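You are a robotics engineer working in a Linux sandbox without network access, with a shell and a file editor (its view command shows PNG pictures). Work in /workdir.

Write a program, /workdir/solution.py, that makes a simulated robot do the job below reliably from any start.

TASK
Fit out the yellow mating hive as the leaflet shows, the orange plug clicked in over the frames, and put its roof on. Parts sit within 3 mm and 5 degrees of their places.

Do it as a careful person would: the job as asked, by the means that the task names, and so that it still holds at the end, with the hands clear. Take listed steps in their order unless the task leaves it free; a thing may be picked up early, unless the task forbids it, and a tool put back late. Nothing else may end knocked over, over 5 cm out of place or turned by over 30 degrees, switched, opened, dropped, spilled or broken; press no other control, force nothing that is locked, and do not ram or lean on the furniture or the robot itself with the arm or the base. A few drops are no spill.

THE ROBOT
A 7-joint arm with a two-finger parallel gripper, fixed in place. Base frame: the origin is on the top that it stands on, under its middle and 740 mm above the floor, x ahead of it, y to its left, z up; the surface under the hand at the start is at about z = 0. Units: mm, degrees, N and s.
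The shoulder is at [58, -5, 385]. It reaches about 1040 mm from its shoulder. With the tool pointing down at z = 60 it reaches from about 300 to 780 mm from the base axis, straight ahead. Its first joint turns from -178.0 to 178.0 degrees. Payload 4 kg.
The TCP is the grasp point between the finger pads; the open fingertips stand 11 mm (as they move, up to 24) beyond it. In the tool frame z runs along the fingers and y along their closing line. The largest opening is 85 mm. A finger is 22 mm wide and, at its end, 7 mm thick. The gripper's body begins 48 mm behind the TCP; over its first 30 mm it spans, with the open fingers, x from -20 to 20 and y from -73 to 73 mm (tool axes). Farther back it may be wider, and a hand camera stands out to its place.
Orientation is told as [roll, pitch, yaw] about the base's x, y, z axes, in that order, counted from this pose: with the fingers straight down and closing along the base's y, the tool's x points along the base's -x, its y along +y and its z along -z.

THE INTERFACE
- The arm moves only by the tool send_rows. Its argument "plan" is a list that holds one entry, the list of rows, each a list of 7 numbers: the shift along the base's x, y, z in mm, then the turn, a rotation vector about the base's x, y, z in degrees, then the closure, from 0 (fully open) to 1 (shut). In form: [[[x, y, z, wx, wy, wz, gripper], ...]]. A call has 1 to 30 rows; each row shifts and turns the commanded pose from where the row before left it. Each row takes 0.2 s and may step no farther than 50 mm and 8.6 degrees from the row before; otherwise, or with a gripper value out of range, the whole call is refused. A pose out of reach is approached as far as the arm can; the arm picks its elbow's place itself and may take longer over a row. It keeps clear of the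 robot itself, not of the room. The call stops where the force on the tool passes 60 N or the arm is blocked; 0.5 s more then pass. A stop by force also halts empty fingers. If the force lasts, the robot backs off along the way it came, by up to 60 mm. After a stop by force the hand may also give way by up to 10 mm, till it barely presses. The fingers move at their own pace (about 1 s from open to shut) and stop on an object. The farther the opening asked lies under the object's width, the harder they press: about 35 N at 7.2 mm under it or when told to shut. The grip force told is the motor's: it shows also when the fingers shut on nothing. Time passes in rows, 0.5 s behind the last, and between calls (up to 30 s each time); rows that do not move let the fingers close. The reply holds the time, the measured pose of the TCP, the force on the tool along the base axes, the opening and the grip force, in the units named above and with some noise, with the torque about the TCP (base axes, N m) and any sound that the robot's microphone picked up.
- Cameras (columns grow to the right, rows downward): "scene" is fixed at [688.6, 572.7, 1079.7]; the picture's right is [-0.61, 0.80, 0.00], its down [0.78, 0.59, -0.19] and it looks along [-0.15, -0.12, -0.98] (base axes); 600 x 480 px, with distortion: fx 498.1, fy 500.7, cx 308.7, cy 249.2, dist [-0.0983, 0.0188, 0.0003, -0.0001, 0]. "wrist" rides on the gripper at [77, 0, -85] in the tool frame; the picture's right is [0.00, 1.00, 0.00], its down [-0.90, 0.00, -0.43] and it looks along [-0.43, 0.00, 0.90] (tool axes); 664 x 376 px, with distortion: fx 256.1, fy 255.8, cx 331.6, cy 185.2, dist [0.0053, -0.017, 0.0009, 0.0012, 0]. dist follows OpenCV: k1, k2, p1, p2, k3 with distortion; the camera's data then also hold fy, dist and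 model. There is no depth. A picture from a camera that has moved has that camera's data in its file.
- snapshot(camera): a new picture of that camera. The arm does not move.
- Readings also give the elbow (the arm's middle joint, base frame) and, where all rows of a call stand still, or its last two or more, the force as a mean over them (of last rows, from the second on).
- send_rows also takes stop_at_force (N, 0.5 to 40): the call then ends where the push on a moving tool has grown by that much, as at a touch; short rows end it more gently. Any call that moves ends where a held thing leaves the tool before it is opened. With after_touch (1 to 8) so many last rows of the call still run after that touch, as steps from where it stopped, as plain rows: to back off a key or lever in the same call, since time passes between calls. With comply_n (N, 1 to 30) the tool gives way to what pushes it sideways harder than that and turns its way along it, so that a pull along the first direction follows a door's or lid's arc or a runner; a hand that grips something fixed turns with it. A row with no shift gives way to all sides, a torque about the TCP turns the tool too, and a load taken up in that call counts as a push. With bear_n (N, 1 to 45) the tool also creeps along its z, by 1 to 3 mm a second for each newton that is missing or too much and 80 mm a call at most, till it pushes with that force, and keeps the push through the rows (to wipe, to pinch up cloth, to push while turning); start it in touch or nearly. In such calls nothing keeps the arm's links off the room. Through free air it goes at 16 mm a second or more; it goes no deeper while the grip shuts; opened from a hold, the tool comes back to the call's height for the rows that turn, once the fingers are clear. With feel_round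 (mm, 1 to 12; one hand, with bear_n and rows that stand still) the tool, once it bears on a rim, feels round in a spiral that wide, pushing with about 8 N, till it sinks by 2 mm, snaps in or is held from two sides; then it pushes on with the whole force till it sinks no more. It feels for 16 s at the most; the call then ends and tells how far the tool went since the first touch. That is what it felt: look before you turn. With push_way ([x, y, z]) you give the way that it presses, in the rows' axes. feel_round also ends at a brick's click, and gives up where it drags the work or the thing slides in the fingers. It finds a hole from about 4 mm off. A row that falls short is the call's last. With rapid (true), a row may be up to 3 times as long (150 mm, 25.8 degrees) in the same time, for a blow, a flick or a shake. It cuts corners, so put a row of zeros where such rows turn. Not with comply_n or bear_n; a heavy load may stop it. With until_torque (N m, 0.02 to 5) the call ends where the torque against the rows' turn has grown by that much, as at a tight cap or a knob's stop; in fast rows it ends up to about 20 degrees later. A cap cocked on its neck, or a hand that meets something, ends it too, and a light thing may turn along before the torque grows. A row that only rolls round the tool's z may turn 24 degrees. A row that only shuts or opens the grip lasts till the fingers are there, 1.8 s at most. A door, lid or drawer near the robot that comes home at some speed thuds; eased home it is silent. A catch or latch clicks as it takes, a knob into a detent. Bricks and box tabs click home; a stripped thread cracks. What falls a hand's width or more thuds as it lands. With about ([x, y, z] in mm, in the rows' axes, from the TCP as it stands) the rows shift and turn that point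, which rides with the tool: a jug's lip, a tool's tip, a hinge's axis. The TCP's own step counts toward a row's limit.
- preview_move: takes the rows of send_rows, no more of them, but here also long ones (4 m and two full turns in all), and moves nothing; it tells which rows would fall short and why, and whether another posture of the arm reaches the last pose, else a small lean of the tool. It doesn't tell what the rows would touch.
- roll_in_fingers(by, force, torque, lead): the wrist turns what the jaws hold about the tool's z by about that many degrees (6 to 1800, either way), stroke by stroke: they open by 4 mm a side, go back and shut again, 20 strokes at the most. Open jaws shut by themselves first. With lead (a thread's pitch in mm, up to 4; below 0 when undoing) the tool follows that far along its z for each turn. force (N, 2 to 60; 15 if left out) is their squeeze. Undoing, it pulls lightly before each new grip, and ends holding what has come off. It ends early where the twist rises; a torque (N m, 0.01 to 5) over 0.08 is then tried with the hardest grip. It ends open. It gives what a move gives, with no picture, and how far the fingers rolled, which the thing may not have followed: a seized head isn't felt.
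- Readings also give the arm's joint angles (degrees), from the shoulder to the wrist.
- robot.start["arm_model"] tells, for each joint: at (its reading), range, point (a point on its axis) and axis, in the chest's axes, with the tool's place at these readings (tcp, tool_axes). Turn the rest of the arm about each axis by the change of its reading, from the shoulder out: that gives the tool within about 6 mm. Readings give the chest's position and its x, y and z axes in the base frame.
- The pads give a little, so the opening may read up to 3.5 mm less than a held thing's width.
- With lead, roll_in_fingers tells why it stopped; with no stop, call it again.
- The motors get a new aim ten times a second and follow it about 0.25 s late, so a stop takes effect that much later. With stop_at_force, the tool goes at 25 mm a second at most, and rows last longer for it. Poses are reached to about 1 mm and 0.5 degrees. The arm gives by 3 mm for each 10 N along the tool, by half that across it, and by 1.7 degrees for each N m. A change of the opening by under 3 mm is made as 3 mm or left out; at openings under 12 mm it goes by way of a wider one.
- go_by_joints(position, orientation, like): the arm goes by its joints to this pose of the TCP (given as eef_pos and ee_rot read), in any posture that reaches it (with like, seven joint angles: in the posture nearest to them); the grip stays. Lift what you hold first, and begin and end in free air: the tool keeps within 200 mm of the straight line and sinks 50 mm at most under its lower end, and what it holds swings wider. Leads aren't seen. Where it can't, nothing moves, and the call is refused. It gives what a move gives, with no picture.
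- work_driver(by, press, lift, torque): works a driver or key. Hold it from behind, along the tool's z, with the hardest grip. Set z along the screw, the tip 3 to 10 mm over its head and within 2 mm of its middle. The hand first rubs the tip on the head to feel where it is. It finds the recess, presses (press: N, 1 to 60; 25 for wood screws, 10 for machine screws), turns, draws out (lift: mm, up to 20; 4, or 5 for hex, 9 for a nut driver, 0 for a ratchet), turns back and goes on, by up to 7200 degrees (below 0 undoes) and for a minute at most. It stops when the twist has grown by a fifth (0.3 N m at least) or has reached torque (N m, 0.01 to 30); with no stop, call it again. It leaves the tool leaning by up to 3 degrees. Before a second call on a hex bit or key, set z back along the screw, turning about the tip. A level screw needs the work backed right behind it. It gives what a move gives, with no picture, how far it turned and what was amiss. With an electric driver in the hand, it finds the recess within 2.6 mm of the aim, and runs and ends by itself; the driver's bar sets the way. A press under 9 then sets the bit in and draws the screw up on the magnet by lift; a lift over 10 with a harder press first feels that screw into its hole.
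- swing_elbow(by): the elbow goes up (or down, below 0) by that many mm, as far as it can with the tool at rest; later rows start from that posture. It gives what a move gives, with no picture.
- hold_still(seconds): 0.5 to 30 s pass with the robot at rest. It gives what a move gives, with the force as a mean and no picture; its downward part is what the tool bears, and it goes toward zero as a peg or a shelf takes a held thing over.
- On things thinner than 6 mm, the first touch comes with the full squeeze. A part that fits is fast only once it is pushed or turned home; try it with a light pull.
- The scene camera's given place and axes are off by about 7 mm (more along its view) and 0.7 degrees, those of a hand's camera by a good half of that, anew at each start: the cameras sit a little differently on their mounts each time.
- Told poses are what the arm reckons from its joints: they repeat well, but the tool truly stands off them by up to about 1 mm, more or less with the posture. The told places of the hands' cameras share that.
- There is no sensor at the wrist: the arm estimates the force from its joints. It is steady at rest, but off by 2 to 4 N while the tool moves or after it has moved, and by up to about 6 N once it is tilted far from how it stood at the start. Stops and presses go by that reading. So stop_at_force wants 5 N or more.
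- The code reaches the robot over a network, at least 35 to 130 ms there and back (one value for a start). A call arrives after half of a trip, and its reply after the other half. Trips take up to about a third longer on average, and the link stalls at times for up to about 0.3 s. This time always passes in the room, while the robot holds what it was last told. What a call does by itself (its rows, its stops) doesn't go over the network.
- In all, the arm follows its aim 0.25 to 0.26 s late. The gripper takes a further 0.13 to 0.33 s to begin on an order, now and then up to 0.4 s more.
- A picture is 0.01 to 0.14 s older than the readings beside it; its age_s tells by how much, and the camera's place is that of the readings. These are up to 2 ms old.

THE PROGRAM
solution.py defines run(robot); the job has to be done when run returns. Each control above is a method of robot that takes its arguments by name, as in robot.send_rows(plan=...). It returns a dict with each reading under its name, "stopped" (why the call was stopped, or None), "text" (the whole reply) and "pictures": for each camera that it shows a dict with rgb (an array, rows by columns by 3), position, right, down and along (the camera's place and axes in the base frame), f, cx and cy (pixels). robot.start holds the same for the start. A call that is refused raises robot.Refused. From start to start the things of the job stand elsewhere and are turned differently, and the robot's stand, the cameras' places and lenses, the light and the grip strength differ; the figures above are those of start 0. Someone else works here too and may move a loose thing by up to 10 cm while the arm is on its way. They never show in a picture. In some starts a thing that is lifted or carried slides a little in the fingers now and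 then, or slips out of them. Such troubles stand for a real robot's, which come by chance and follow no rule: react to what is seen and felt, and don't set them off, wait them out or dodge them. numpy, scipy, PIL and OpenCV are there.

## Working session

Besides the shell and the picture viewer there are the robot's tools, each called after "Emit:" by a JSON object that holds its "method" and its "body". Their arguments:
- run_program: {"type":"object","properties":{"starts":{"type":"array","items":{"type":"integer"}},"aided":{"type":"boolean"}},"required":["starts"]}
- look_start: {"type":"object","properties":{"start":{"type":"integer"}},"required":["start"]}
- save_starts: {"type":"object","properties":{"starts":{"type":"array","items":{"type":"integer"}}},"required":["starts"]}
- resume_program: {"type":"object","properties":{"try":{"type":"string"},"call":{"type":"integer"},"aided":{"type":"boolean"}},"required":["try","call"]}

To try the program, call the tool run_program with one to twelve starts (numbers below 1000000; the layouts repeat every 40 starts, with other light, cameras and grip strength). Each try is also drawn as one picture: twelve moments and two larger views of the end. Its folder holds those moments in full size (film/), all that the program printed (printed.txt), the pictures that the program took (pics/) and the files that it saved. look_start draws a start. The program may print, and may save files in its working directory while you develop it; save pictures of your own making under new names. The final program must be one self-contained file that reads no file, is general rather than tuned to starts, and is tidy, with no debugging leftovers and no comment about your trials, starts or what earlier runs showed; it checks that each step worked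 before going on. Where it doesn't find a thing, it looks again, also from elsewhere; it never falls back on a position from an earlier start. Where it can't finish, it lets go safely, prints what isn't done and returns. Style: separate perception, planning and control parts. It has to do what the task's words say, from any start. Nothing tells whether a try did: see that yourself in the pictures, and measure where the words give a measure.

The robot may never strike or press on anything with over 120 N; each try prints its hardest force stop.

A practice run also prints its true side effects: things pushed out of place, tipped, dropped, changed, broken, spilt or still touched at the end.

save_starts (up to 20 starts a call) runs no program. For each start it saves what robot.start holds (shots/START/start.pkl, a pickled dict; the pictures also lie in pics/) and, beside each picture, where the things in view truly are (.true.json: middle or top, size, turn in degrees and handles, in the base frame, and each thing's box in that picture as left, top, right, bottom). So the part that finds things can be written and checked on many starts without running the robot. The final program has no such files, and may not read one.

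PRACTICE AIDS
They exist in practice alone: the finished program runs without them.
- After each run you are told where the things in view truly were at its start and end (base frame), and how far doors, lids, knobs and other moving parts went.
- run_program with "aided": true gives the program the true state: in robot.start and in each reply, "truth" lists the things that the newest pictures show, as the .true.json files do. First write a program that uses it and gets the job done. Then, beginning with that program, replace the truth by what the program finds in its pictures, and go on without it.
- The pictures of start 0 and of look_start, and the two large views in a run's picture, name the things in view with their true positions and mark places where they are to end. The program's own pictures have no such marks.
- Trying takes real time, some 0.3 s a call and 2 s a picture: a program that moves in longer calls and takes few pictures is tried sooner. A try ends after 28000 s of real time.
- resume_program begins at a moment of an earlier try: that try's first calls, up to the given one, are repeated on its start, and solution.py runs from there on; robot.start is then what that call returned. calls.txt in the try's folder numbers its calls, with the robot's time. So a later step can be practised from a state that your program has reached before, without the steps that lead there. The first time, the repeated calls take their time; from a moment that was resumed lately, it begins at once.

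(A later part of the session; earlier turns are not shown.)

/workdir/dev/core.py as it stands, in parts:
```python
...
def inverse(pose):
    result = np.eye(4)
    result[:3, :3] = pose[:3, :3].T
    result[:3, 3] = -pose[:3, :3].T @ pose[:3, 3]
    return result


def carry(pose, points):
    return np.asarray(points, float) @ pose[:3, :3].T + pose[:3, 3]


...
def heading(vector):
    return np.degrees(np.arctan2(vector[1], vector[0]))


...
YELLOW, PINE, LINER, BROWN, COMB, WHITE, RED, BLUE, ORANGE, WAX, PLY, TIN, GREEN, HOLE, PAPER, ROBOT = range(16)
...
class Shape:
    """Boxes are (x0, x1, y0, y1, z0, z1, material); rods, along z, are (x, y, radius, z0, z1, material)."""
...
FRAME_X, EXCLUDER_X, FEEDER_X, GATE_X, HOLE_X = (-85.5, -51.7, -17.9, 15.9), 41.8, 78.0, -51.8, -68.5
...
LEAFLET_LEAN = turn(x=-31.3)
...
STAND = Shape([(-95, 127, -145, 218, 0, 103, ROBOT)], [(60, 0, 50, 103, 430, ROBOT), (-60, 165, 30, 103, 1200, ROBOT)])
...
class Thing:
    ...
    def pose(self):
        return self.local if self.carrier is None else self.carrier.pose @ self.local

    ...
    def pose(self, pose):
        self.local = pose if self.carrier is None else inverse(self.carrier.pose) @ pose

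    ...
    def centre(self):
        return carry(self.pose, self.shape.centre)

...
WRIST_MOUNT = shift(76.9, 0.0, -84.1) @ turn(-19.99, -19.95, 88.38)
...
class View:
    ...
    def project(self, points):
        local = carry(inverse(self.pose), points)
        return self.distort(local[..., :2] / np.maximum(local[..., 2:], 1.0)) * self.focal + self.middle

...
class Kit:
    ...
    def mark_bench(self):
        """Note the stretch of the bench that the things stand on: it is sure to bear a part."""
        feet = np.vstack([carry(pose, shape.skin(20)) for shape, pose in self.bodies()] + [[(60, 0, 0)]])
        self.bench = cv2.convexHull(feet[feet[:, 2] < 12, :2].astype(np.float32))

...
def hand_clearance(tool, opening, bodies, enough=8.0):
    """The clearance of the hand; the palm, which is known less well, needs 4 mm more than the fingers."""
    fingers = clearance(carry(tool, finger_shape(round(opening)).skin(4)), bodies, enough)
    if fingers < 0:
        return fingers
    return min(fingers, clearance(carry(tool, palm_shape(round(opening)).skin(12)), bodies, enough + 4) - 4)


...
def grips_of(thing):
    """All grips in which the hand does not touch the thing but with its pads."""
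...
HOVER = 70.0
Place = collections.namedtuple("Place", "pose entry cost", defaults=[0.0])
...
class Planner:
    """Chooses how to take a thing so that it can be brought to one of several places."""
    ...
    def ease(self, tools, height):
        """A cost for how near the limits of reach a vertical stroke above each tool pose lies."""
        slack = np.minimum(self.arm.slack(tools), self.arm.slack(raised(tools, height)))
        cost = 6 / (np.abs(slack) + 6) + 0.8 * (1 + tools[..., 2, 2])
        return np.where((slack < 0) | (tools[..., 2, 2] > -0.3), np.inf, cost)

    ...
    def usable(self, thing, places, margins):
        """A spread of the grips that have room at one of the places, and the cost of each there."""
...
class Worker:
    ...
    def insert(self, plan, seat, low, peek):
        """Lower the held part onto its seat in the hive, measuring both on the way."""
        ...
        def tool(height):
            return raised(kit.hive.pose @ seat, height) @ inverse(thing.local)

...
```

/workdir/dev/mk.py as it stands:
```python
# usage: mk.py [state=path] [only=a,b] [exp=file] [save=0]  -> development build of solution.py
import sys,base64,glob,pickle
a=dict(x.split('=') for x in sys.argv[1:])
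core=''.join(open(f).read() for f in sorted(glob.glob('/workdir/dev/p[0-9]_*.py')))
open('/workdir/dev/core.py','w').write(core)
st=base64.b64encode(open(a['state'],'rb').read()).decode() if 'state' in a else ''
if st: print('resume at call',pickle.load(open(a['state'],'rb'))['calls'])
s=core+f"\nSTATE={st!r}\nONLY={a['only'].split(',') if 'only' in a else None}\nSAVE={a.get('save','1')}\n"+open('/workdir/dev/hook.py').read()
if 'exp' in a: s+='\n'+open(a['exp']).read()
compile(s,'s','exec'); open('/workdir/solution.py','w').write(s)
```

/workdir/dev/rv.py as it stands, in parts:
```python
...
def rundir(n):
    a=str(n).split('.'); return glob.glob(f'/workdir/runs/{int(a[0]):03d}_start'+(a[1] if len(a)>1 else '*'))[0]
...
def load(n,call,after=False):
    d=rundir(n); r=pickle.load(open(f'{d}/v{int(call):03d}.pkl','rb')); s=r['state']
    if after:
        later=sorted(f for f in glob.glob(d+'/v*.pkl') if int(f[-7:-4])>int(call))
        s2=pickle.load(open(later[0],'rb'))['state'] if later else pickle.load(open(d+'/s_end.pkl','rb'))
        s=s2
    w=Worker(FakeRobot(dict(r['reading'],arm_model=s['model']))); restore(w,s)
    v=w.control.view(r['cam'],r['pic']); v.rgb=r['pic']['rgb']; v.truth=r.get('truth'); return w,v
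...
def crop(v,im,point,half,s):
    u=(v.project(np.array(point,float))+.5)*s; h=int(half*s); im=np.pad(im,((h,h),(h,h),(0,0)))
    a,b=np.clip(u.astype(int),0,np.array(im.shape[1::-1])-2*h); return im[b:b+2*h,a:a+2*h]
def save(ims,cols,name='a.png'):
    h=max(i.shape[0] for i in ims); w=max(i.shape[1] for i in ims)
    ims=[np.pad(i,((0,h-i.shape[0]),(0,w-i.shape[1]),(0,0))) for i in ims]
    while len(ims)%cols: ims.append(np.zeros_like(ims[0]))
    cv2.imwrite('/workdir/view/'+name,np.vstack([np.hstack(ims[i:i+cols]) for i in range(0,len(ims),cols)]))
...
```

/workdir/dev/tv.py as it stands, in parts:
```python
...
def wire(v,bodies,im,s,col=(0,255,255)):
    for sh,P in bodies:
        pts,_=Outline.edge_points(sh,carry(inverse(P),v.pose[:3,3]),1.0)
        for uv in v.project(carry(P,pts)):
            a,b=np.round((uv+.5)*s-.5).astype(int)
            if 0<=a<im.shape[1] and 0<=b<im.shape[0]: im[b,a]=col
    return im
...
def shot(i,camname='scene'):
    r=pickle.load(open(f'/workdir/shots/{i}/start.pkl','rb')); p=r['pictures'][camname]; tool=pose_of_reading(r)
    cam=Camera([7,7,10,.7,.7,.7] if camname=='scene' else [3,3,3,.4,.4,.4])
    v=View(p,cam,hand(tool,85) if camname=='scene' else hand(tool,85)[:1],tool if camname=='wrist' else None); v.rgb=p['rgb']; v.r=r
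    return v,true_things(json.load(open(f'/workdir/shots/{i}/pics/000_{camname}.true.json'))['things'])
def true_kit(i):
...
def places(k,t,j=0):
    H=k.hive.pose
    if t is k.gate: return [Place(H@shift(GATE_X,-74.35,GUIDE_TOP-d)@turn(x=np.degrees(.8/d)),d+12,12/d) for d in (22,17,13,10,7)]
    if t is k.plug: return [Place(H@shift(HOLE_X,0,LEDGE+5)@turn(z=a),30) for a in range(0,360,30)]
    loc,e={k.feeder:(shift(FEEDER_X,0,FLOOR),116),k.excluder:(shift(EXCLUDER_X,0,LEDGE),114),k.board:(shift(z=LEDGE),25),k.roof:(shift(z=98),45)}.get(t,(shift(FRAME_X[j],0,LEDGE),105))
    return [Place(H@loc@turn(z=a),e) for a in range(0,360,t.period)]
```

```bash
cd /workdir/dev; python mk.py; cat > t15.py <<'E'
from tv import *
for i in range(40):
    k,K,r=true_kit(i); s=K.shoulder[:2]
    def f(t):
        if not t.known: return '   ?   '
        c=t.centre[:2]-s; return f'{np.hypot(*c):4.0f}/{(heading(t.pose[:3,0])-heading(c)+90)%180-90:3.0f}'
    def g(p): return f'{np.hypot(*(p[:2]-s)):4.0f}'
    H=k.hive.pose; c=k.hive.centre[:2]-s
    print(i,'hive',f'{np.hypot(*c):4.0f}/{(heading(H[:3,0])-heading(c)+180)%360-180:4.0f}','gateplace',g(carry(H,(GATE_X,-75,0))),'roof',f(k.roof),'board',f(k.board),'rack',f(k.rack),'feeder',f(k.feeder),'gate',f(k.gate),'plug',f(k.plug))
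print(K.upper,K.fore,K.hand,K.shoulder,K.low,K.high)
E
python t15.py
```

```text
0 hive  668/  69 gateplace  709 roof  955/-30 board  803/-19 rack  545/-71 feeder  443/ 23 gate  390/-63 plug  461/ 53
1 hive  631/ 141 gateplace  709 roof  903/-33 board  843/-20 rack  525/-70 feeder  459/-55 gate  318/-12 plug  576/ 85
2 hive  687/ 128 gateplace  766 roof  926/-38 board  803/-28 rack  572/-79 feeder  358/-75 gate  453/ 84 plug  590/-74
3 hive  503/   9 gateplace  466 roof  822/-31 board  787/ 77 rack  486/-76 feeder  349/ 27 gate  605/-64 plug  324/ 70
4 hive  631/ 130 gateplace  710 roof  901/-29 board  779/-23 rack  567/-75 feeder  466/ -6 gate  598/-31 plug  441/-37
5 hive  577/-128 gateplace  568 roof  909/-33 board  800/-38 rack  517/-60 feeder  482/ -2 gate  367/ 38 plug  393/-43
6 hive  549/-122 gateplace  532 roof  931/-38 board  770/-45 rack  550/-68 feeder  357/  3 gate  465/ 14 plug  360/ 61
7 hive  570/-126 gateplace  558 roof  857/-28 board  798/ -5 rack  491/-68 feeder  330/  7 gate  467/-15 plug  229/ 57
8 hive  651/ -47 gateplace  571 roof  920/-35 board  870/ 70 rack  531/-72 feeder  425/ 26 gate  262/ -4 plug  441/-88
9 hive  549/ -40 gateplace  471 roof  867/-37 board  798/ 73 rack  564/-76 feeder  711/ 72 gate  493/-79 plug  409/-12
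10 hive  568/ -36 gateplace  491 roof  901/-35 board  771/ 57 rack  528/-76 feeder  380/  6 gate  388/ 26 plug  424/ 59
11 hive  616/ -36 gateplace  539 roof  870/-27 board  767/-20 rack  478/ 86 feeder  365/-47 gate  575/  5 plug  445/ 69
12 hive  567/ -30 gateplace  493 roof  920/-29 board  738/-83 rack  568/-74 feeder  398/-55 gate  492/-12 plug  325/  5
13 hive  576/  42 gateplace  583 roof  847/-30 board  797/ 72 rack  547/-71 feeder  438/ 33 gate  588/ 12 plug  475/ 67
14 hive  563/ -31 gateplace  489 roof  847/-34 board  789/ -7 rack  436/ 77 feeder  271/ 15 gate  354/ 77 plug  439/ -5
15 hive  647/ 138 gateplace  726 roof  905/-41 board  862/-81 rack  572/-71 feeder  446/ 45 gate  244/  2 plug  400/ 10
16 hive  628/ 153 gateplace  702 roof  891/-42 board  745/-25 rack  556/-79 feeder  490/ 77 gate  397/ 26 plug  455/-36
17 hive  681/ 171 gateplace  744 roof  937/-25 board  839/-12 rack  483/-68 feeder  431/-15 gate  338/ 72 plug  283/-89
18 hive  694/  50 gateplace  710 roof  912/-41 board  826/ 43 rack  560/-78 feeder  465/-81 gate  549/ 81 plug  525/ 40
19 hive  599/ -38 gateplace  521 roof  833/-35 board  836/-15 rack  462/-76 feeder  412/ 17 gate  543/-72 plug  443/-74
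20 hive  577/ 154 gateplace  650 roof  880/-30 board  828/ 16 rack  505/-65 feeder  274/-73 gate  527/ 18 plug  419/-29
21 hive  585/ 120 gateplace  663 roof  881/-33 board  792/ 41 rack  466/-67 feeder  342/ 63 gate  276/ 16 plug  341/  2
22 hive  541/-144 gateplace  553 roof  877/-31 board  786/-17 rack  482/-78 feeder  315/ 30 gate  397/-23 plug  319/ 47
23 hive  618/-132 gateplace  613 roof  920/-35 board  802/-22 rack  552/-67 feeder  450/ 51 gate  281/ 79 plug  545/-32
24 hive  517/  99 gateplace  586 roof  772/-34 board  702/ 51 rack  448/-88 feeder  331/-33 gate  464/-54 plug  315/ 85
25 hive  653/  41 gateplace  658 roof  940/-37 board  833/ -5 rack  578/-77 feeder  313/ 87 gate  471/ 65 plug  614/-25
26 hive  709/ 141 gateplace  787 roof  971/-34 board  787/ -6 rack  602/-75 feeder  298/-49 gate  454/-18 plug  560/ -4
27 hive  647/ 137 gateplace  726 roof  879/-26 board  833/-20 rack  518/-67 feeder  453/-36 gate  279/-62 plug  653/-56
28 hive  492/ 132 gateplace  571 roof  790/-38 board  649/-25 rack  457/-88 feeder  322/ 38 gate    ?    plug  423/-32
29 hive  596/ -32 gateplace  521 roof  929/-39 board  907/ 73 rack  541/ 84 feeder  405/ -2 gate  671/ -3 plug  398/ 50
30 hive  688/ 132 gateplace  768 roof  981/-29 board  858/ 60 rack  539/-54 feeder  477/  5 gate  360/ 11 plug  307/ 57
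31 hive  583/ 137 gateplace  662 roof  861/-32 board  838/-68 rack  488/-75 feeder  459/-68 gate  541/-62 plug  373/ 51
32 hive  606/ 135 gateplace  685 roof  847/-35 board  726/-19 rack  557/-79 feeder  522/ 70 gate  392/-51 plug  413/ 27
33 hive  559/  -4 gateplace  507 roof  920/-16 board  885/ -2 rack  426/-66 feeder  251/ 41 gate  589/-58 plug  384/-18
34 hive  559/ 140 gateplace  637 roof  857/-33 board  811/ 77 rack  507/-75 feeder  416/-33 gate  605/-30 plug  264/-30
35 hive  649/  53 gateplace  670 roof  958/-36 board  882/-20 rack  563/-82 feeder  456/ 18 gate  655/-51 plug  392/ 24
36 hive  609/-108 gateplace  572 roof  932/-25 board  782/-17 rack  534/-80 feeder  415/  8 gate  330/-15 plug  413/-31
37 hive  658/ -32 gateplace  583 roof  900/-31 board  819/ 85 rack  569/-83 feeder  611/ 50 gate  455/ 42 plug  370/-50
38 hive  679/-126 gateplace  666 roof  898/-39 board  751/-55 rack  543/-90 feeder  405/ 23 gate  293/  3 plug  437/ 62
39 hive  660/ 144 gateplace  737 roof  941/-25 board  835/ 75 rack  527/-62 feeder  410/ 33 gate  356/ 63 plug  562/ 20
420.8182338101471 314.32335378558673 309.49994407789313 [ 60.    0.  384.8] [-175. -126. -175.    2. -175. -117. -175.] [175. 126. 175. 145. 175. 117. 175.]
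```

```bash
cd /workdir/dev; cat > t16.py <<'E'
from tv import *
import collections
names=collections.Counter()
for i in range(40):
    k,K,r=true_kit(i); L=k.leaflet.pose@inverse(LEAFLET_LEAN); out=''
    seen={}
    for c in ('wrist','scene'):
        for t in json.load(open(f'/workdir/shots/{i}/pics/000_{c}.true.json'))['things']: seen[t['name']]=t
    for n,t in seen.items():
        names[n]+=1
        if not any(x in n for x in ('hive','frame','excluder','gate','feeder','board','plug','rest','rack')): out+=f" {n} {carry(inverse(L),t['centre']).round()} {t.get('size')}"
    f=lambda t: carry(inverse(L),t.centre)[:2].round().astype(int) if t.known else None
    print(i,'robot',carry(inverse(L),(0,0,0))[:2].round(),'hive',f(k.hive),'roof',f(k.roof),'board',f(k.board),'rack',f(k.rack),out)
print(names)
E
python t16.py
```

```text
0 robot [555. 150.] hive [  -8 -290] roof [-338 -318] board [-263 -115] rack [ 275 -349] 
1 robot [512. 221.] hive [  29 -250] roof [-266 -330] board [-314 -135] rack [ 332 -293] 
2 robot [625. 220.] hive [ 133 -314] roof [-188 -319] board [-156 -134] rack [ 431 -336] 
3 robot [372. 123.] hive [ -93 -192] roof [-395 -308] board [-447  -60] rack [ 188 -382] 
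4 robot [562. 211.] hive [  70 -247] roof [-245 -291] board [-218  -84] rack [ 377 -341] 
5 robot [444. 143.] hive [ -68 -211] roof [-411 -294] board [-381  -87] rack [ 188 -331] 
6 robot [506. 167.] hive [  23 -183] roof [-329 -349] board [-262 -136] rack [ 338 -372] 
7 robot [369.  98.] hive [-182 -207] roof [-482 -238] board [-472  -33] rack [  58 -352] 
8 robot [458.   1.] hive [-198 -237] roof [-490 -216] board [-467   75] rack [  75 -402] 
9 robot [444. 225.] hive [  11 -184] roof [-250 -372] board [-341 -113] rack [ 299 -340] 
10 robot [406. 219.] hive [   1 -235] roof [-316 -374] board [-320  -89] rack [ 277 -352] 
11 robot [413.  97.] hive [-143 -257] roof [-454 -218] board [-404  -13] rack [ 175 -337] 
12 robot [363. 269.] hive [ -48 -186] roof [-350 -388] board [-366  -49] rack [ 256 -308] 
13 robot [508. 121.] hive [  42 -281] roof [-286 -296] board [-335  -14] rack [ 304 -401] 
14 robot [360. 216.] hive [ -33 -268] roof [-392 -287] board [-430  -71] rack [ 288 -264] 
15 robot [450. 245.] hive [  19 -294] roof [-254 -399] board [-378 -154] rack [ 303 -328] 
16 robot [514. 252.] hive [  98 -269] roof [-233 -319] board [-195 -118] rack [ 413 -306] 
17 robot [634. 168.] hive [ 112 -359] roof [-211 -357] board [-198 -155] rack [ 446 -337] 
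18 robot [484. 223.] hive [ -18 -316] roof [-275 -367] board [-332 -115] rack [ 275 -321] 
19 robot [414. 113.] hive [ -84 -288] roof [-375 -284] board [-457  -81] rack [ 187 -312] 
20 robot [406. 222.] hive [ -27 -214] roof [-325 -323] board [-382  -83] rack [ 272 -324] 
21 robot [404. 123.] hive [ -41 -323] roof [-379 -386] board [-408 -132] rack [ 261 -341] 
22 robot [372. 191.] hive [ -82 -200] roof [-381 -363] board [-390 -164] rack [ 247 -328] 
23 robot [511. 177.] hive [ -49 -181] roof [-345 -279] board [-303  -91] rack [ 250 -332] 
24 robot [338. 196.] hive [  55 -306] roof [-278 -361] board [-353 -106] rack [ 335 -297] 
25 robot [580. 163.] hive [  68 -307] roof [-265 -352] board [-253 -145] rack [ 367 -393] 
26 robot [425. 228.] hive [-113 -299] roof [-399 -376] board [-380  -31] rack [ 161 -342] 
27 robot [560. 287.] hive [ 165 -274] roof [-124 -340] board [-224 -134] rack [ 474 -239] 
28 robot [441. 204.] hive [ 171 -276] roof [-177 -378] board [-160 -163] rack [ 457 -299] 
29 robot [437. 218.] hive [ -26 -226] roof [-318 -403] board [-456 -145] rack [ 341 -328] 
30 robot [490. 169.] hive [ -94 -274] roof [-429 -301] board [-413   14] rack [ 235 -330] 
31 robot [415. 154.] hive [  15 -333] roof [-319 -360] board [-402 -105] rack [ 316 -385] 
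32 robot [413. 241.] hive [  55 -293] roof [-229 -381] board [-261 -154] rack [ 354 -322] 
33 robot [426.   6.] hive [-156 -194] roof [-506 -280] board [-504  -81] rack [ 124 -372] 
34 robot [499. 235.] hive [  64 -188] roof [-194 -351] board [-289 -132] rack [ 404 -280] 
35 robot [632. 196.] hive [  72 -215] roof [-252 -290] board [-255 -105] rack [ 399 -336] 
36 robot [406. 226.] hive [ -74 -221] roof [-362 -386] board [-373  -89] rack [ 300 -312] 
37 robot [444. 137.] hive [ -90 -314] roof [-412 -276] board [-423    7] rack [ 215 -401] 
38 robot [379. 228.] hive [ -55 -346] roof [-324 -405] board [-353 -112] rack [ 298 -323] 
39 robot [550. 131.] hive [ -10 -293] roof [-339 -308] board [-334    2] rack [ 287 -349] 
Counter({'yellow mating hive': 40, 'little comb frame': 40, 'white queen excluder': 40, 'blue bee feeder': 40, 'plywood crown board': 40, 'tin hive roof': 40, 'orange cell plug': 40, 'red entrance gate': 39, 'wooden plug rest': 32, 'hive leaflet': 29, 'slotted frame holder': 24})
```

```bash
cd /workdir/dev; cat > t17.py <<'E'
from rv import *
ims=[]
for i in (8,15,17,26,30,31,33,29,12):
    v,th=shot(i); k,K,r=true_kit(i)
    # top-down rectified
    xs=np.arange(-100,1250,3.); ys=np.arange(-650,850,3.)
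    c=k.hive.centre; a=heading(k.leaflet.pose[:3,0]); L=k.leaflet.pose@inverse(LEAFLET_LEAN)
    X,Y=np.meshgrid(np.arange(-850,750,3.),np.arange(400,-650,-3.))
    P=carry(L,np.stack([X,Y,0*X],-1)); uv=v.project(P).astype(np.float32)
    im=cv2.remap(v.rgb[:,:,::-1],uv,None,cv2.INTER_LINEAR)
    o=carry(inverse(L),(60,0,0)); p=(int((o[0]+850)/3),int((400-o[1])/3)); cv2.circle(im,p,4,(0,0,255),-1); cv2.circle(im,p,240,(0,0,255),1)
    cv2.putText(im,str(i),(4,14),0,.5,(0,255,255),1); ims.append(im)
save(ims,3)
E
python t17.py
```

```text
(no output)
```

View /workdir/view/a.png

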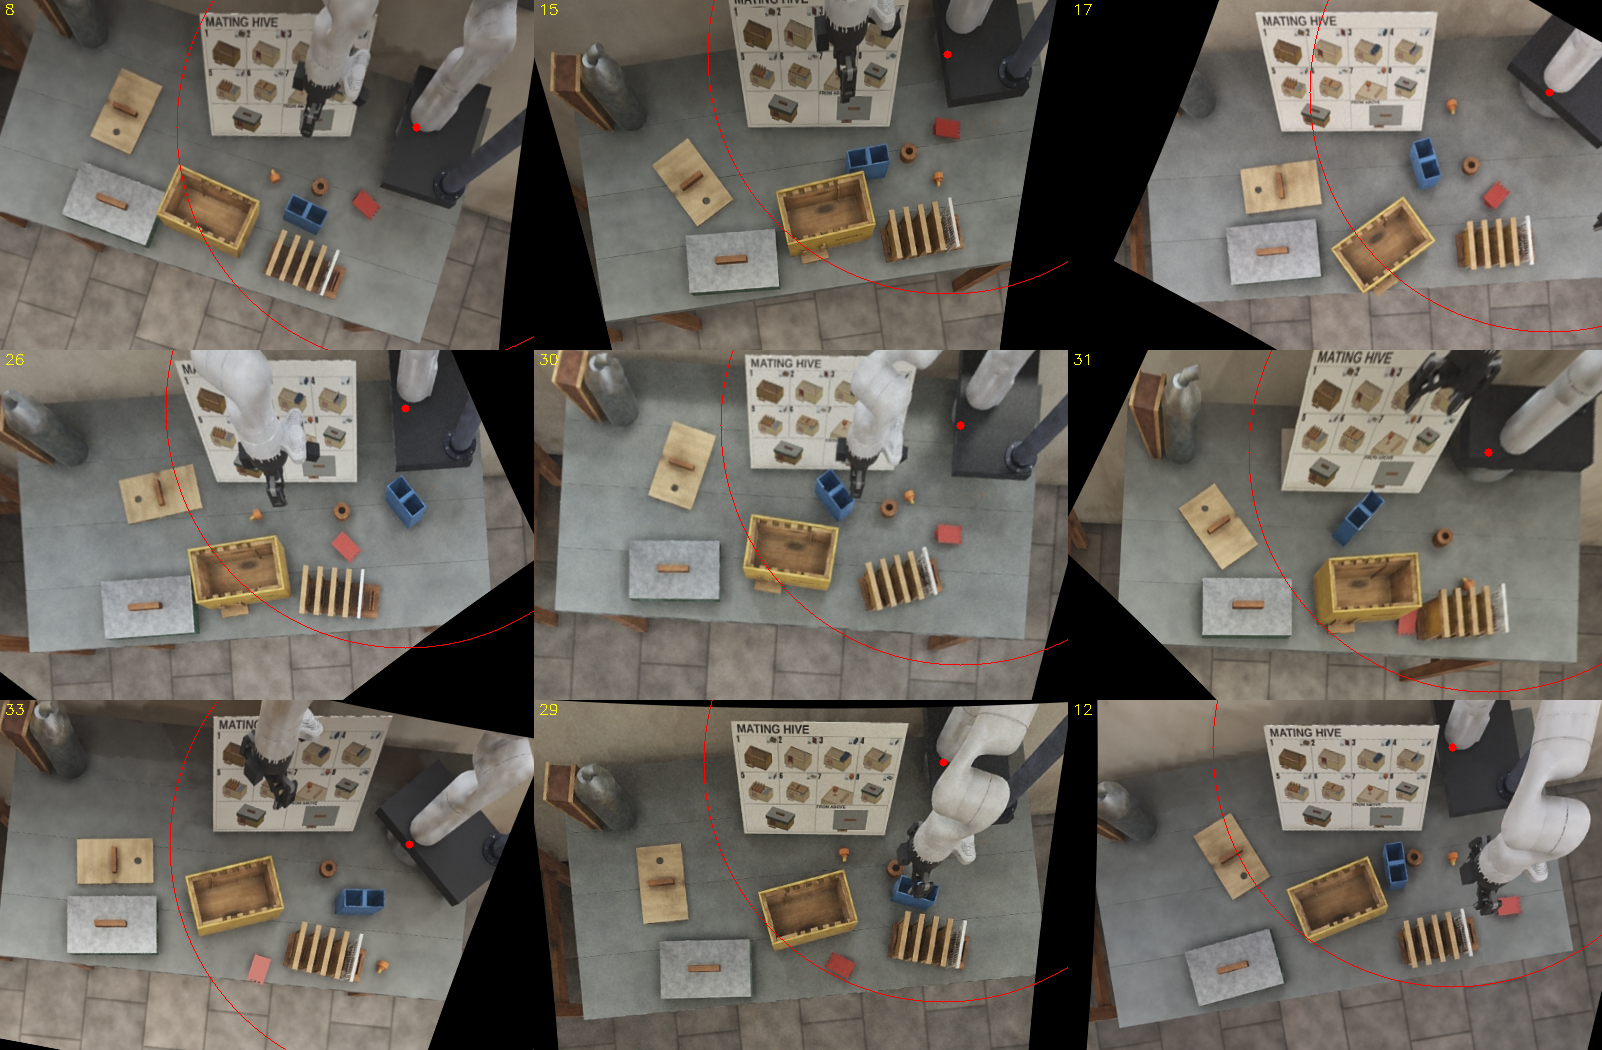

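```bash
cd /workdir/dev; cat > t18.py <<'E'
from rv import *
for i in map(int,sys.argv[1:]):
    k,K,r=true_kit(i); k.mark_bench(); pl=Planner(K,k); t=k.gate
    g,c=pl.usable(t,[Place(t.pose,HOVER)],(6,2.5)); print(i,'gate in hive',carry(inverse(k.hive.pose),t.centre),heading((inverse(k.hive.pose)@t.pose)[:3,0]),'in rack',carry(inverse(k.rack.pose),t.centre))
    print(' pick',[(x.width,int(np.degrees(np.arccos(-(t.pose@x.tool)[2,2]))),round(y,1)) for x,y in zip(g,c)][:20])
    P=places(k,t); g,c=pl.usable(t,P,(4,2.5)); print(' put',[(x.width,int(np.degrees(np.arctan2(x.tool[1,2],-x.tool[2,2]))),int((x.tool@WRIST_MOUNT)[1,3]),round(y,1)) for x,y in zip(g,c)])
E
python t18.py 15 31 26 30
```

```text
15 gate in hive [413.89 183.68   3.5 ] -104.0 in rack [165.61 302.82   3.5 ]
 pick []
 put [(50, -39, 0, np.float64(5.4)), (50, -39, 117, np.float64(5.4)), (50, -24, -31, np.float64(5.8)), (50, -24, 107, np.float64(5.8)), (50, -54, 34, np.float64(6.5)), (50, -54, 122, np.float64(6.5)), (50, -29, -21, np.float64(5.7)), (50, -34, -10, np.float64(5.7)), (50, -34, 114, np.float64(5.7)), (50, -45, 10, np.float64(5.9)), (50, -45, 118, np.float64(5.9)), (50, -29, 111, np.float64(5.7)), (50, -49, 20, np.float64(6.2)), (50, -49, 119, np.float64(6.2)), (50, -19, -41, np.float64(6.9)), (50, -19, 102, np.float64(6.9)), (50, -9, -59, np.float64(6.7)), (50, -9, 92, np.float64(6.7)), (50, -14, -49, np.float64(6.5)), (50, -14, 99, np.float64(6.5))]
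31 gate in hive [148.82 -81.92   3.5 ] 177.0 in rack [-111.53    5.93    3.5 ]
 pick []
 put [(50, -39, 0, np.float64(5.4)), (50, -39, 117, np.float64(5.4)), (50, -24, -31, np.float64(5.7)), (50, -24, 107, np.float64(5.7)), (50, -54, 30, np.float64(6.2)), (50, -54, 122, np.float64(6.5)), (50, -29, -21, np.float64(5.7)), (50, -34, -10, np.float64(5.7)), (50, -34, 114, np.float64(5.7)), (50, -45, 10, np.float64(5.8)), (50, -45, 118, np.float64(5.8)), (50, -29, 111, np.float64(5.7)), (50, -49, 20, np.float64(6.2)), (50, -49, 119, np.float64(6.2)), (50, -19, -41, np.float64(6.8)), (50, -19, 102, np.float64(6.8)), (50, 5, -86, np.float64(6.2)), (50, 5, 66, np.float64(6.2)), (50, -4, -69, np.float64(6.6)), (50, -4, 83, np.float64(6.6)), (50, -9, -59, np.float64(6.2)), (50, -9, 92, np.float64(6.2)), (50, -14, -49, np.float64(6.4)), (50, -14, 99, np.float64(6.4)), (50, 0, -78, np.float64(6.5)), (50, 0, 75, np.float64(6.5))]
26 gate in hive [305.53  46.61   3.5 ] -141.0 in rack [ 40.38 152.87   3.5 ]
 pick [(50, 14, np.float64(2.2)), (50, 14, np.float64(2.2)), (50, 15, np.float64(2.3)), (50, 15, np.float64(2.3)), (50, 5, np.float64(2.3)), (50, 5, np.float64(2.3)), (50, 25, np.float64(2.6)), (50, 25, np.float64(2.6)), (50, 4, np.float64(2.2)), (50, 24, np.float64(2.4)), (50, 4, np.float64(2.2)), (50, 24, np.float64(2.4)), (50, 35, np.float64(2.9)), (50, 35, np.float64(2.9)), (50, 45, np.float64(3.3)), (50, 45, np.float64(3.3)), (50, 55, np.float64(3.2)), (50, 30, np.float64(2.7)), (50, 30, np.float64(2.7)), (50, 40, np.float64(2.8))]
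 put [(50, -39, 0, np.float64(5.5)), (50, -39, 117, np.float64(5.5)), (50, -54, 34, np.float64(6.5)), (50, -54, 122, np.float64(6.5)), (50, -29, -21, np.float64(6.1)), (50, -34, -10, np.float64(5.8)), (50, -34, 114, np.float64(5.8)), (50, -45, 10, np.float64(5.9)), (50, -45, 118, np.float64(5.9)), (50, -29, 111, np.float64(6.1)), (50, -49, 20, np.float64(6.3)), (50, -49, 119, np.float64(6.3))]
30 gate in hive [451.22 139.92   3.5 ] -80.0 in rack [209.14 105.83   3.5 ]
 pick [(50, 14, np.float64(2.3)), (50, 14, np.float64(2.3)), (50, 15, np.float64(2.3)), (50, 15, np.float64(2.3)), (50, 5, np.float64(2.3)), (50, 5, np.float64(2.3)), (50, 34, np.float64(3.0)), (50, 34, np.float64(3.0)), (50, 25, np.float64(2.6)), (50, 25, np.float64(2.6)), (50, 4, np.float64(2.3)), (50, 24, np.float64(2.4)), (50, 4, np.float64(2.3)), (50, 24, np.float64(2.4)), (50, 20, np.float64(2.5)), (50, 20, np.float64(2.6))]
 put [(50, -39, 0, np.float64(5.4)), (50, -39, 117, np.float64(5.4)), (50, -24, -31, np.float64(5.9)), (50, -24, 107, np.float64(5.9)), (50, -54, 34, np.float64(6.5)), (50, -54, 122, np.float64(6.5)), (50, -29, -21, np.float64(5.8)), (50, -34, -10, np.float64(5.7)), (50, -34, 114, np.float64(5.7)), (50, -45, 118, np.float64(5.9)), (50, -45, 10, np.float64(5.9)), (50, -29, 111, np.float64(5.8)), (50, -49, 119, np.float64(6.2)), (50, -49, 20, np.float64(6.2)), (50, -19, -41, np.float64(7.3)), (50, -19, 102, np.float64(7.3))]
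```

```bash
cd /workdir/dev; cat > t19.py <<'E'
from rv import *
k,K,r=true_kit(15); pl=Planner(K,k); t=k.gate; print(t.centre,k.rest.centre,k.plug.centre)
for g in grips_of(t)[::9]:
    T=t.pose@g.tool
    if T[2,2]<-.4: print(g.width,int(np.degrees(np.arccos(-T[2,2]))),pl.ease(T,70).round(1),[(n,round(hand_clearance(T,55,[b]),1)) for n,b in [('stand',(STAND,np.eye(4)))]+[(x.name,(x.shape,x.pose)) for x in k.things if x is not t and x.known] if hand_clearance(T,55,[b])<hand_clearance(T,55,[])-.01],round(hand_clearance(T,55,[]),1))
E
python t19.py | head -20; python - <<'E'
import sys; sys.path.insert(0,'/workdir/dev')
import os; os.chdir('/workdir/dev')
from rv import *
ims=[]
for i in (15,8,12,33):
    v,th=shot(i); im=cv2.resize(v.rgb[:,:,::-1],None,fx=3,fy=3,interpolation=cv2.INTER_CUBIC); wire(v,[(STAND,np.eye(4))],im,3)
    ims.append(crop(v,im,(120,60,40),110,3))
save(ims,2)
E
```

```text
[106.  240.    3.5] [230.   295.    12.03] [156.01 388.1   14.  ]
50 65 0.5 [] -35.9
50 60 0.4 [] -23.0
50 55 0.4 [('stand', np.float64(-9.2)), ('leaflet', np.float64(3.3))] 4.9
50 50 0.3 [('stand', np.float64(-6.3))] 7.3
50 45 0.3 [('stand', np.float64(-4.5))] 8.0
50 40 0.3 [('stand', np.float64(-3.0))] 8.0
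50 30 0.2 [('stand', np.float64(-9.0))] 5.1
50 25 0.2 [('stand', np.float64(-6.9))] 8.0
50 20 0.2 [('stand', np.float64(-5.6))] 8.0
50 15 0.3 [('stand', np.float64(-4.8))] 8.0
50 65 0.5 [('stand', np.float64(-16.2))] -7.9
50 55 0.4 [('stand', np.float64(-14.6))] -14.5
50 45 0.3 [('stand', np.float64(-16.0)), ('leaflet', np.float64(-3.7))] 2.2
50 45 0.3 [('stand', np.float64(-14.6))] 8.0
50 35 0.2 [('stand', np.float64(-16.2))] 2.9
50 25 0.2 [('stand', np.float64(-16.2))] 8.0
50 15 0.5 [('stand', np.float64(-22.9))] 5.2
50 15 0.4 [('stand', np.float64(-20.5))] 8.0
50 5 inf [('stand', np.float64(-28.3))] 8.0
```

View /workdir/view/a.png

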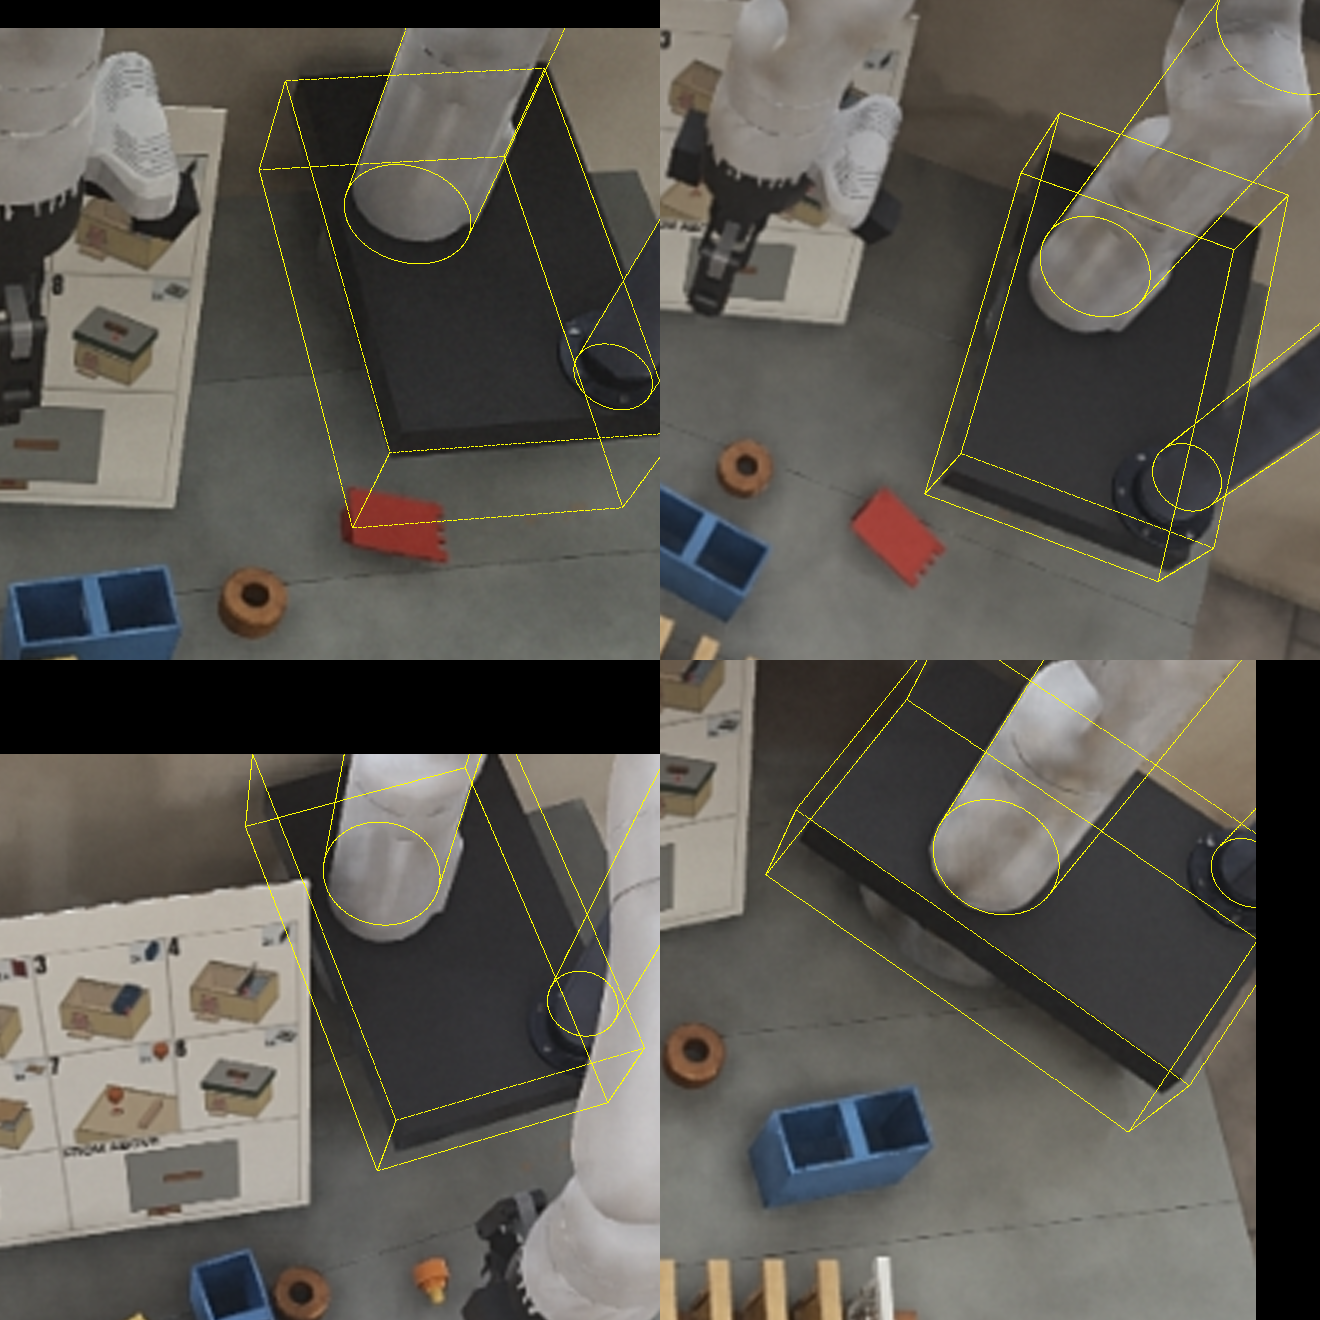

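```bash
cd /workdir/dev; cat > t17.py <<'E'
from rv import *
ims=[]
S=Shape([(-90,120,-140,212,65,100,ROBOT)],[(0,0,110,0,65,ROBOT),(60,0,47,100,430,ROBOT),(-60,165,30,100,1200,ROBOT)])
for n in ('13.0','13.2','13.3','13.4','13.5','13.6'):
    for f in sorted(glob.glob(rundir(n)+'/v*.pkl'))[3:]:
        if pickle.load(open(f,'rb'))['cam']=='scene': break
    w,v=load(n,f[-7:-4]); s=2.2
    im=cv2.resize((255*(v.rgb[:,:,::-1]/255.)**.6).astype(np.uint8),None,fx=s,fy=s,interpolation=cv2.INTER_CUBIC); wire(v,[(S,np.eye(4))],im,s)
    ims.append(crop(v,im,(60,60,40),110,s))
save(ims,3)
E
python t17.py
```

```text
(no output)
```

View /workdir/view/a.png

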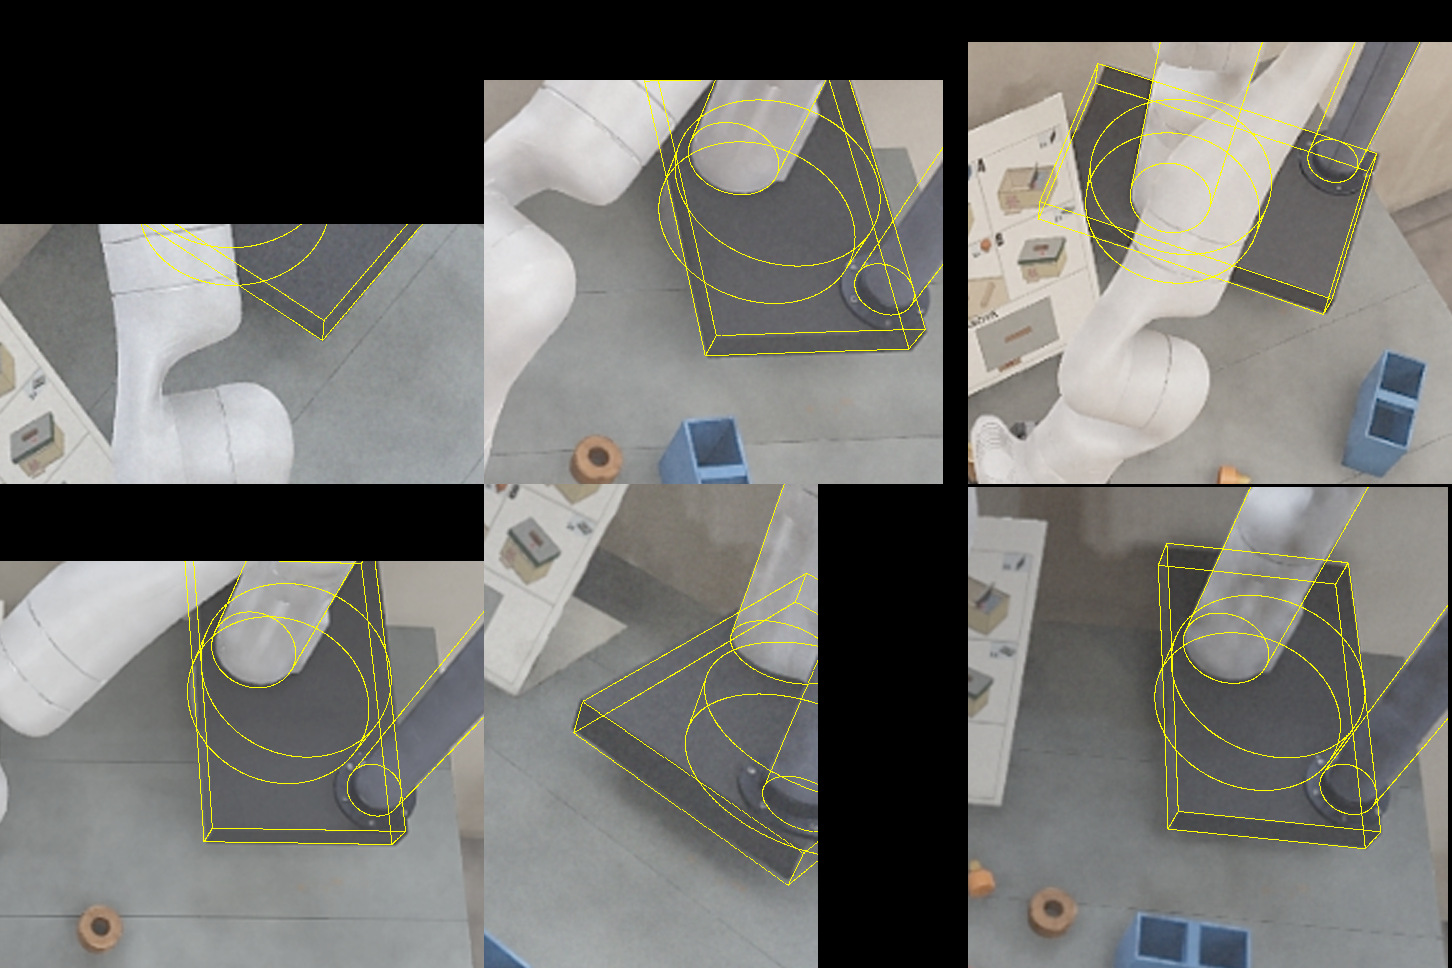

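```bash
cd /workdir/dev; grep -n -A40 "== plug" ../runs/013_start4/printed.txt | cut -c1-190 | head -24; grep -A14 "== survey" ../runs/013_start2/printed.txt | cut -c1-190; python t14.py 2>&1 | tail -5; cat t14.py
```

```text
80:[319   410s] == plug cpu 50
81-[325   415s]   find plug W sh 0.92 [379.1 304.7  13.8] 
82-[325   415s]   plan plug None (0.5s)
83-[325   415s]   stage plug cost 6.9 w27.5 n31 open 45.5/39.5 tilt 10->38 entry 30  (16.7s)
84-[330   437s]   track plug W True moved 0.4 0.6 
85-[338   446s]   set_opening width 27.6 F [0.9, 2.3, 1.0] 
86-[344   453s]   gauge plug True sh 0.71 dpart [0.5 0.4 0.1 0.1 1.9 0. ] dhive [0.8 0.5 0. ] in hive [177.7 152.2  40.4 -86.9  13.8 139.3] 
87-[355   464s]   find plug W sh 0.88 [300.1 306.9  11.6] 
88-[355   464s]   plan plug cost 3.5 w27.5 n23 open 45.5/39.5 tilt 52->10 entry 30  (3.4s)
89-[361   478s]   track plug W True moved 0.3 0.8 
90-[369   486s]   set_opening width 27.6 F [4.4, 1.2, 2.4] 
91-[375   494s]   gauge plug True sh 0.84 dpart [-0.3 -0.3 -1.   0.1  1.4 -0. ] dhive [ 0.4 -1.  -0.3] in hive [ -67.8    1.1  140.4    1.8   -0.  -179.6] 
92-[380   497s]   find hive W sh 0.51 [535.2 434.6  57. ] (3.1s)
93-[380   497s]   track hive W True moved 52.2 179.5 (3.1s)
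94-[380   497s]   gauge plug True sh 0.51 dpart [ 0.2 -0.   0.7  0.1 -0.1  0. ] dhive [ -52.3    0.1 -179.8] in hive [ 15.8   0.6 144.4  -0.1  -0.4  -0.3] (3.2s)
95-[382   506s]    ! send_rows {}  ['out of reach, approached as far as the arm can: row 14 (row 14: joint 7 at its end (1 is at the shoulder); short by 0.0 mm and 3.0 degrees)'] F [7.5, -0.
96-[382   510s]   feel off [13.3 -3.1  3.1 -0.  -0.3 24.4] slack 70 
97-Traceback (most recent call last):
98-  File "solution.py", line 1614, in run
99-    else: _real_run(r)
100-          ~~~~~~~~~^^^
101-  File "solution.py", line 1510, in run
102-    step()
103-    ~~~~^^
[  0     0s] == survey cpu 1
[  3    15s]   find hive W sh 0.54 [492.1 502.5  57. ] (3.0s)
[  3    15s]   track hive W True moved 14.7 179.9 (3.1s)
[  7    24s]   find hive W sh 0.60 [489.  534.7  56.9] (1.9s)
[  7    24s]   track hive W True moved 4.2 179.8 (2.0s)
[ 10    30s]   track hive W True moved 2.7 0.1 
[ 10    30s]   calibrate [-6.78, 2.09, 5.81, 0.16, -0.37, 0.06] [1.71, 2.03, -5.79, -0.22, -0.0, 0.1] 
[ 12    31s] == gate cpu 18
[ 17    36s]   find gate W sh 0.96 [327.5 364.6   3.7] 
[ 17    36s]   plan gate cost 7.7 w50 n14 open 68/62 tilt 21->48 entry 19  (6.8s)
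[ 21    48s]   track gate W True moved 0.2 0.1 
[ 29    57s]   set_opening width 50.0 F [1.2, 1.6, -3.4] 
[ 35    67s]   find hive W sh 0.00 NONE 
[ 35    67s]   gauge gate True sh 0.00 dpart [-0.2  0.3  0.1  0.2 -0.1  0. ] dhive [0. 0. 0.] in hive [-50.9 -73.6  64.3   6.7  -0.3   0. ] 
[ 41    72s]   gauge gate True sh 0.85 dpart [-0.2  7.2 -4.1  6.5  0.1 -0. ] dhive [ 0.3  0.5 -0.2] in hive [-51.7 -66.7  54.9  13.2   0.3  -0.3] 


from rv import *
st=collections.defaultdict(list); out=[]
for run in sys.argv[2:]:
  for f in sorted(glob.glob(rundir(run)+'/v*.pkl')):
    w,v=load(run,f[-7:-4]); k=w.kit; t=getattr(k,sys.argv[1])
    if not w.control.cameras['wrist'].error.any(): continue
    sh,n,P=k.refit(v,t,ON_TABLE); u=k.unknown(t,ON_TABLE,P)
    o=Outline(v,t.shape,P,u.others+v.robot,2.5)
    if n<25: continue
    d,m=o.match(v,2.); g=ramp(m-.25,.25)*ramp(1.1-abs(d),.8)
    for a,b,x in zip(o.inner[o.border],o.outer[o.border],g[o.border]): st[(v.tool is None,MATERIALS[a],MATERIALS[b] if b>=0 else '-')].append(x)
    out.append(f"{f[-7:-4]}{'S' if v.tool is None else 'W'} {sh:.2f}/{n}/{o.framed:.1f}")
print(' '.join(out)); print('  '.join(f'{"WS"[k[0]]}{k[1:]}:{np.mean(x):.2f}/{len(x)}' for k,x in sorted(st.items()) if len(x)>80).replace("'",""))
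```

```bash
cd /workdir/dev; python rv.py 13.4 1.2 2 - 0 380 380r 13.2:35 35r 41 3r
```

```text
(no output)
```

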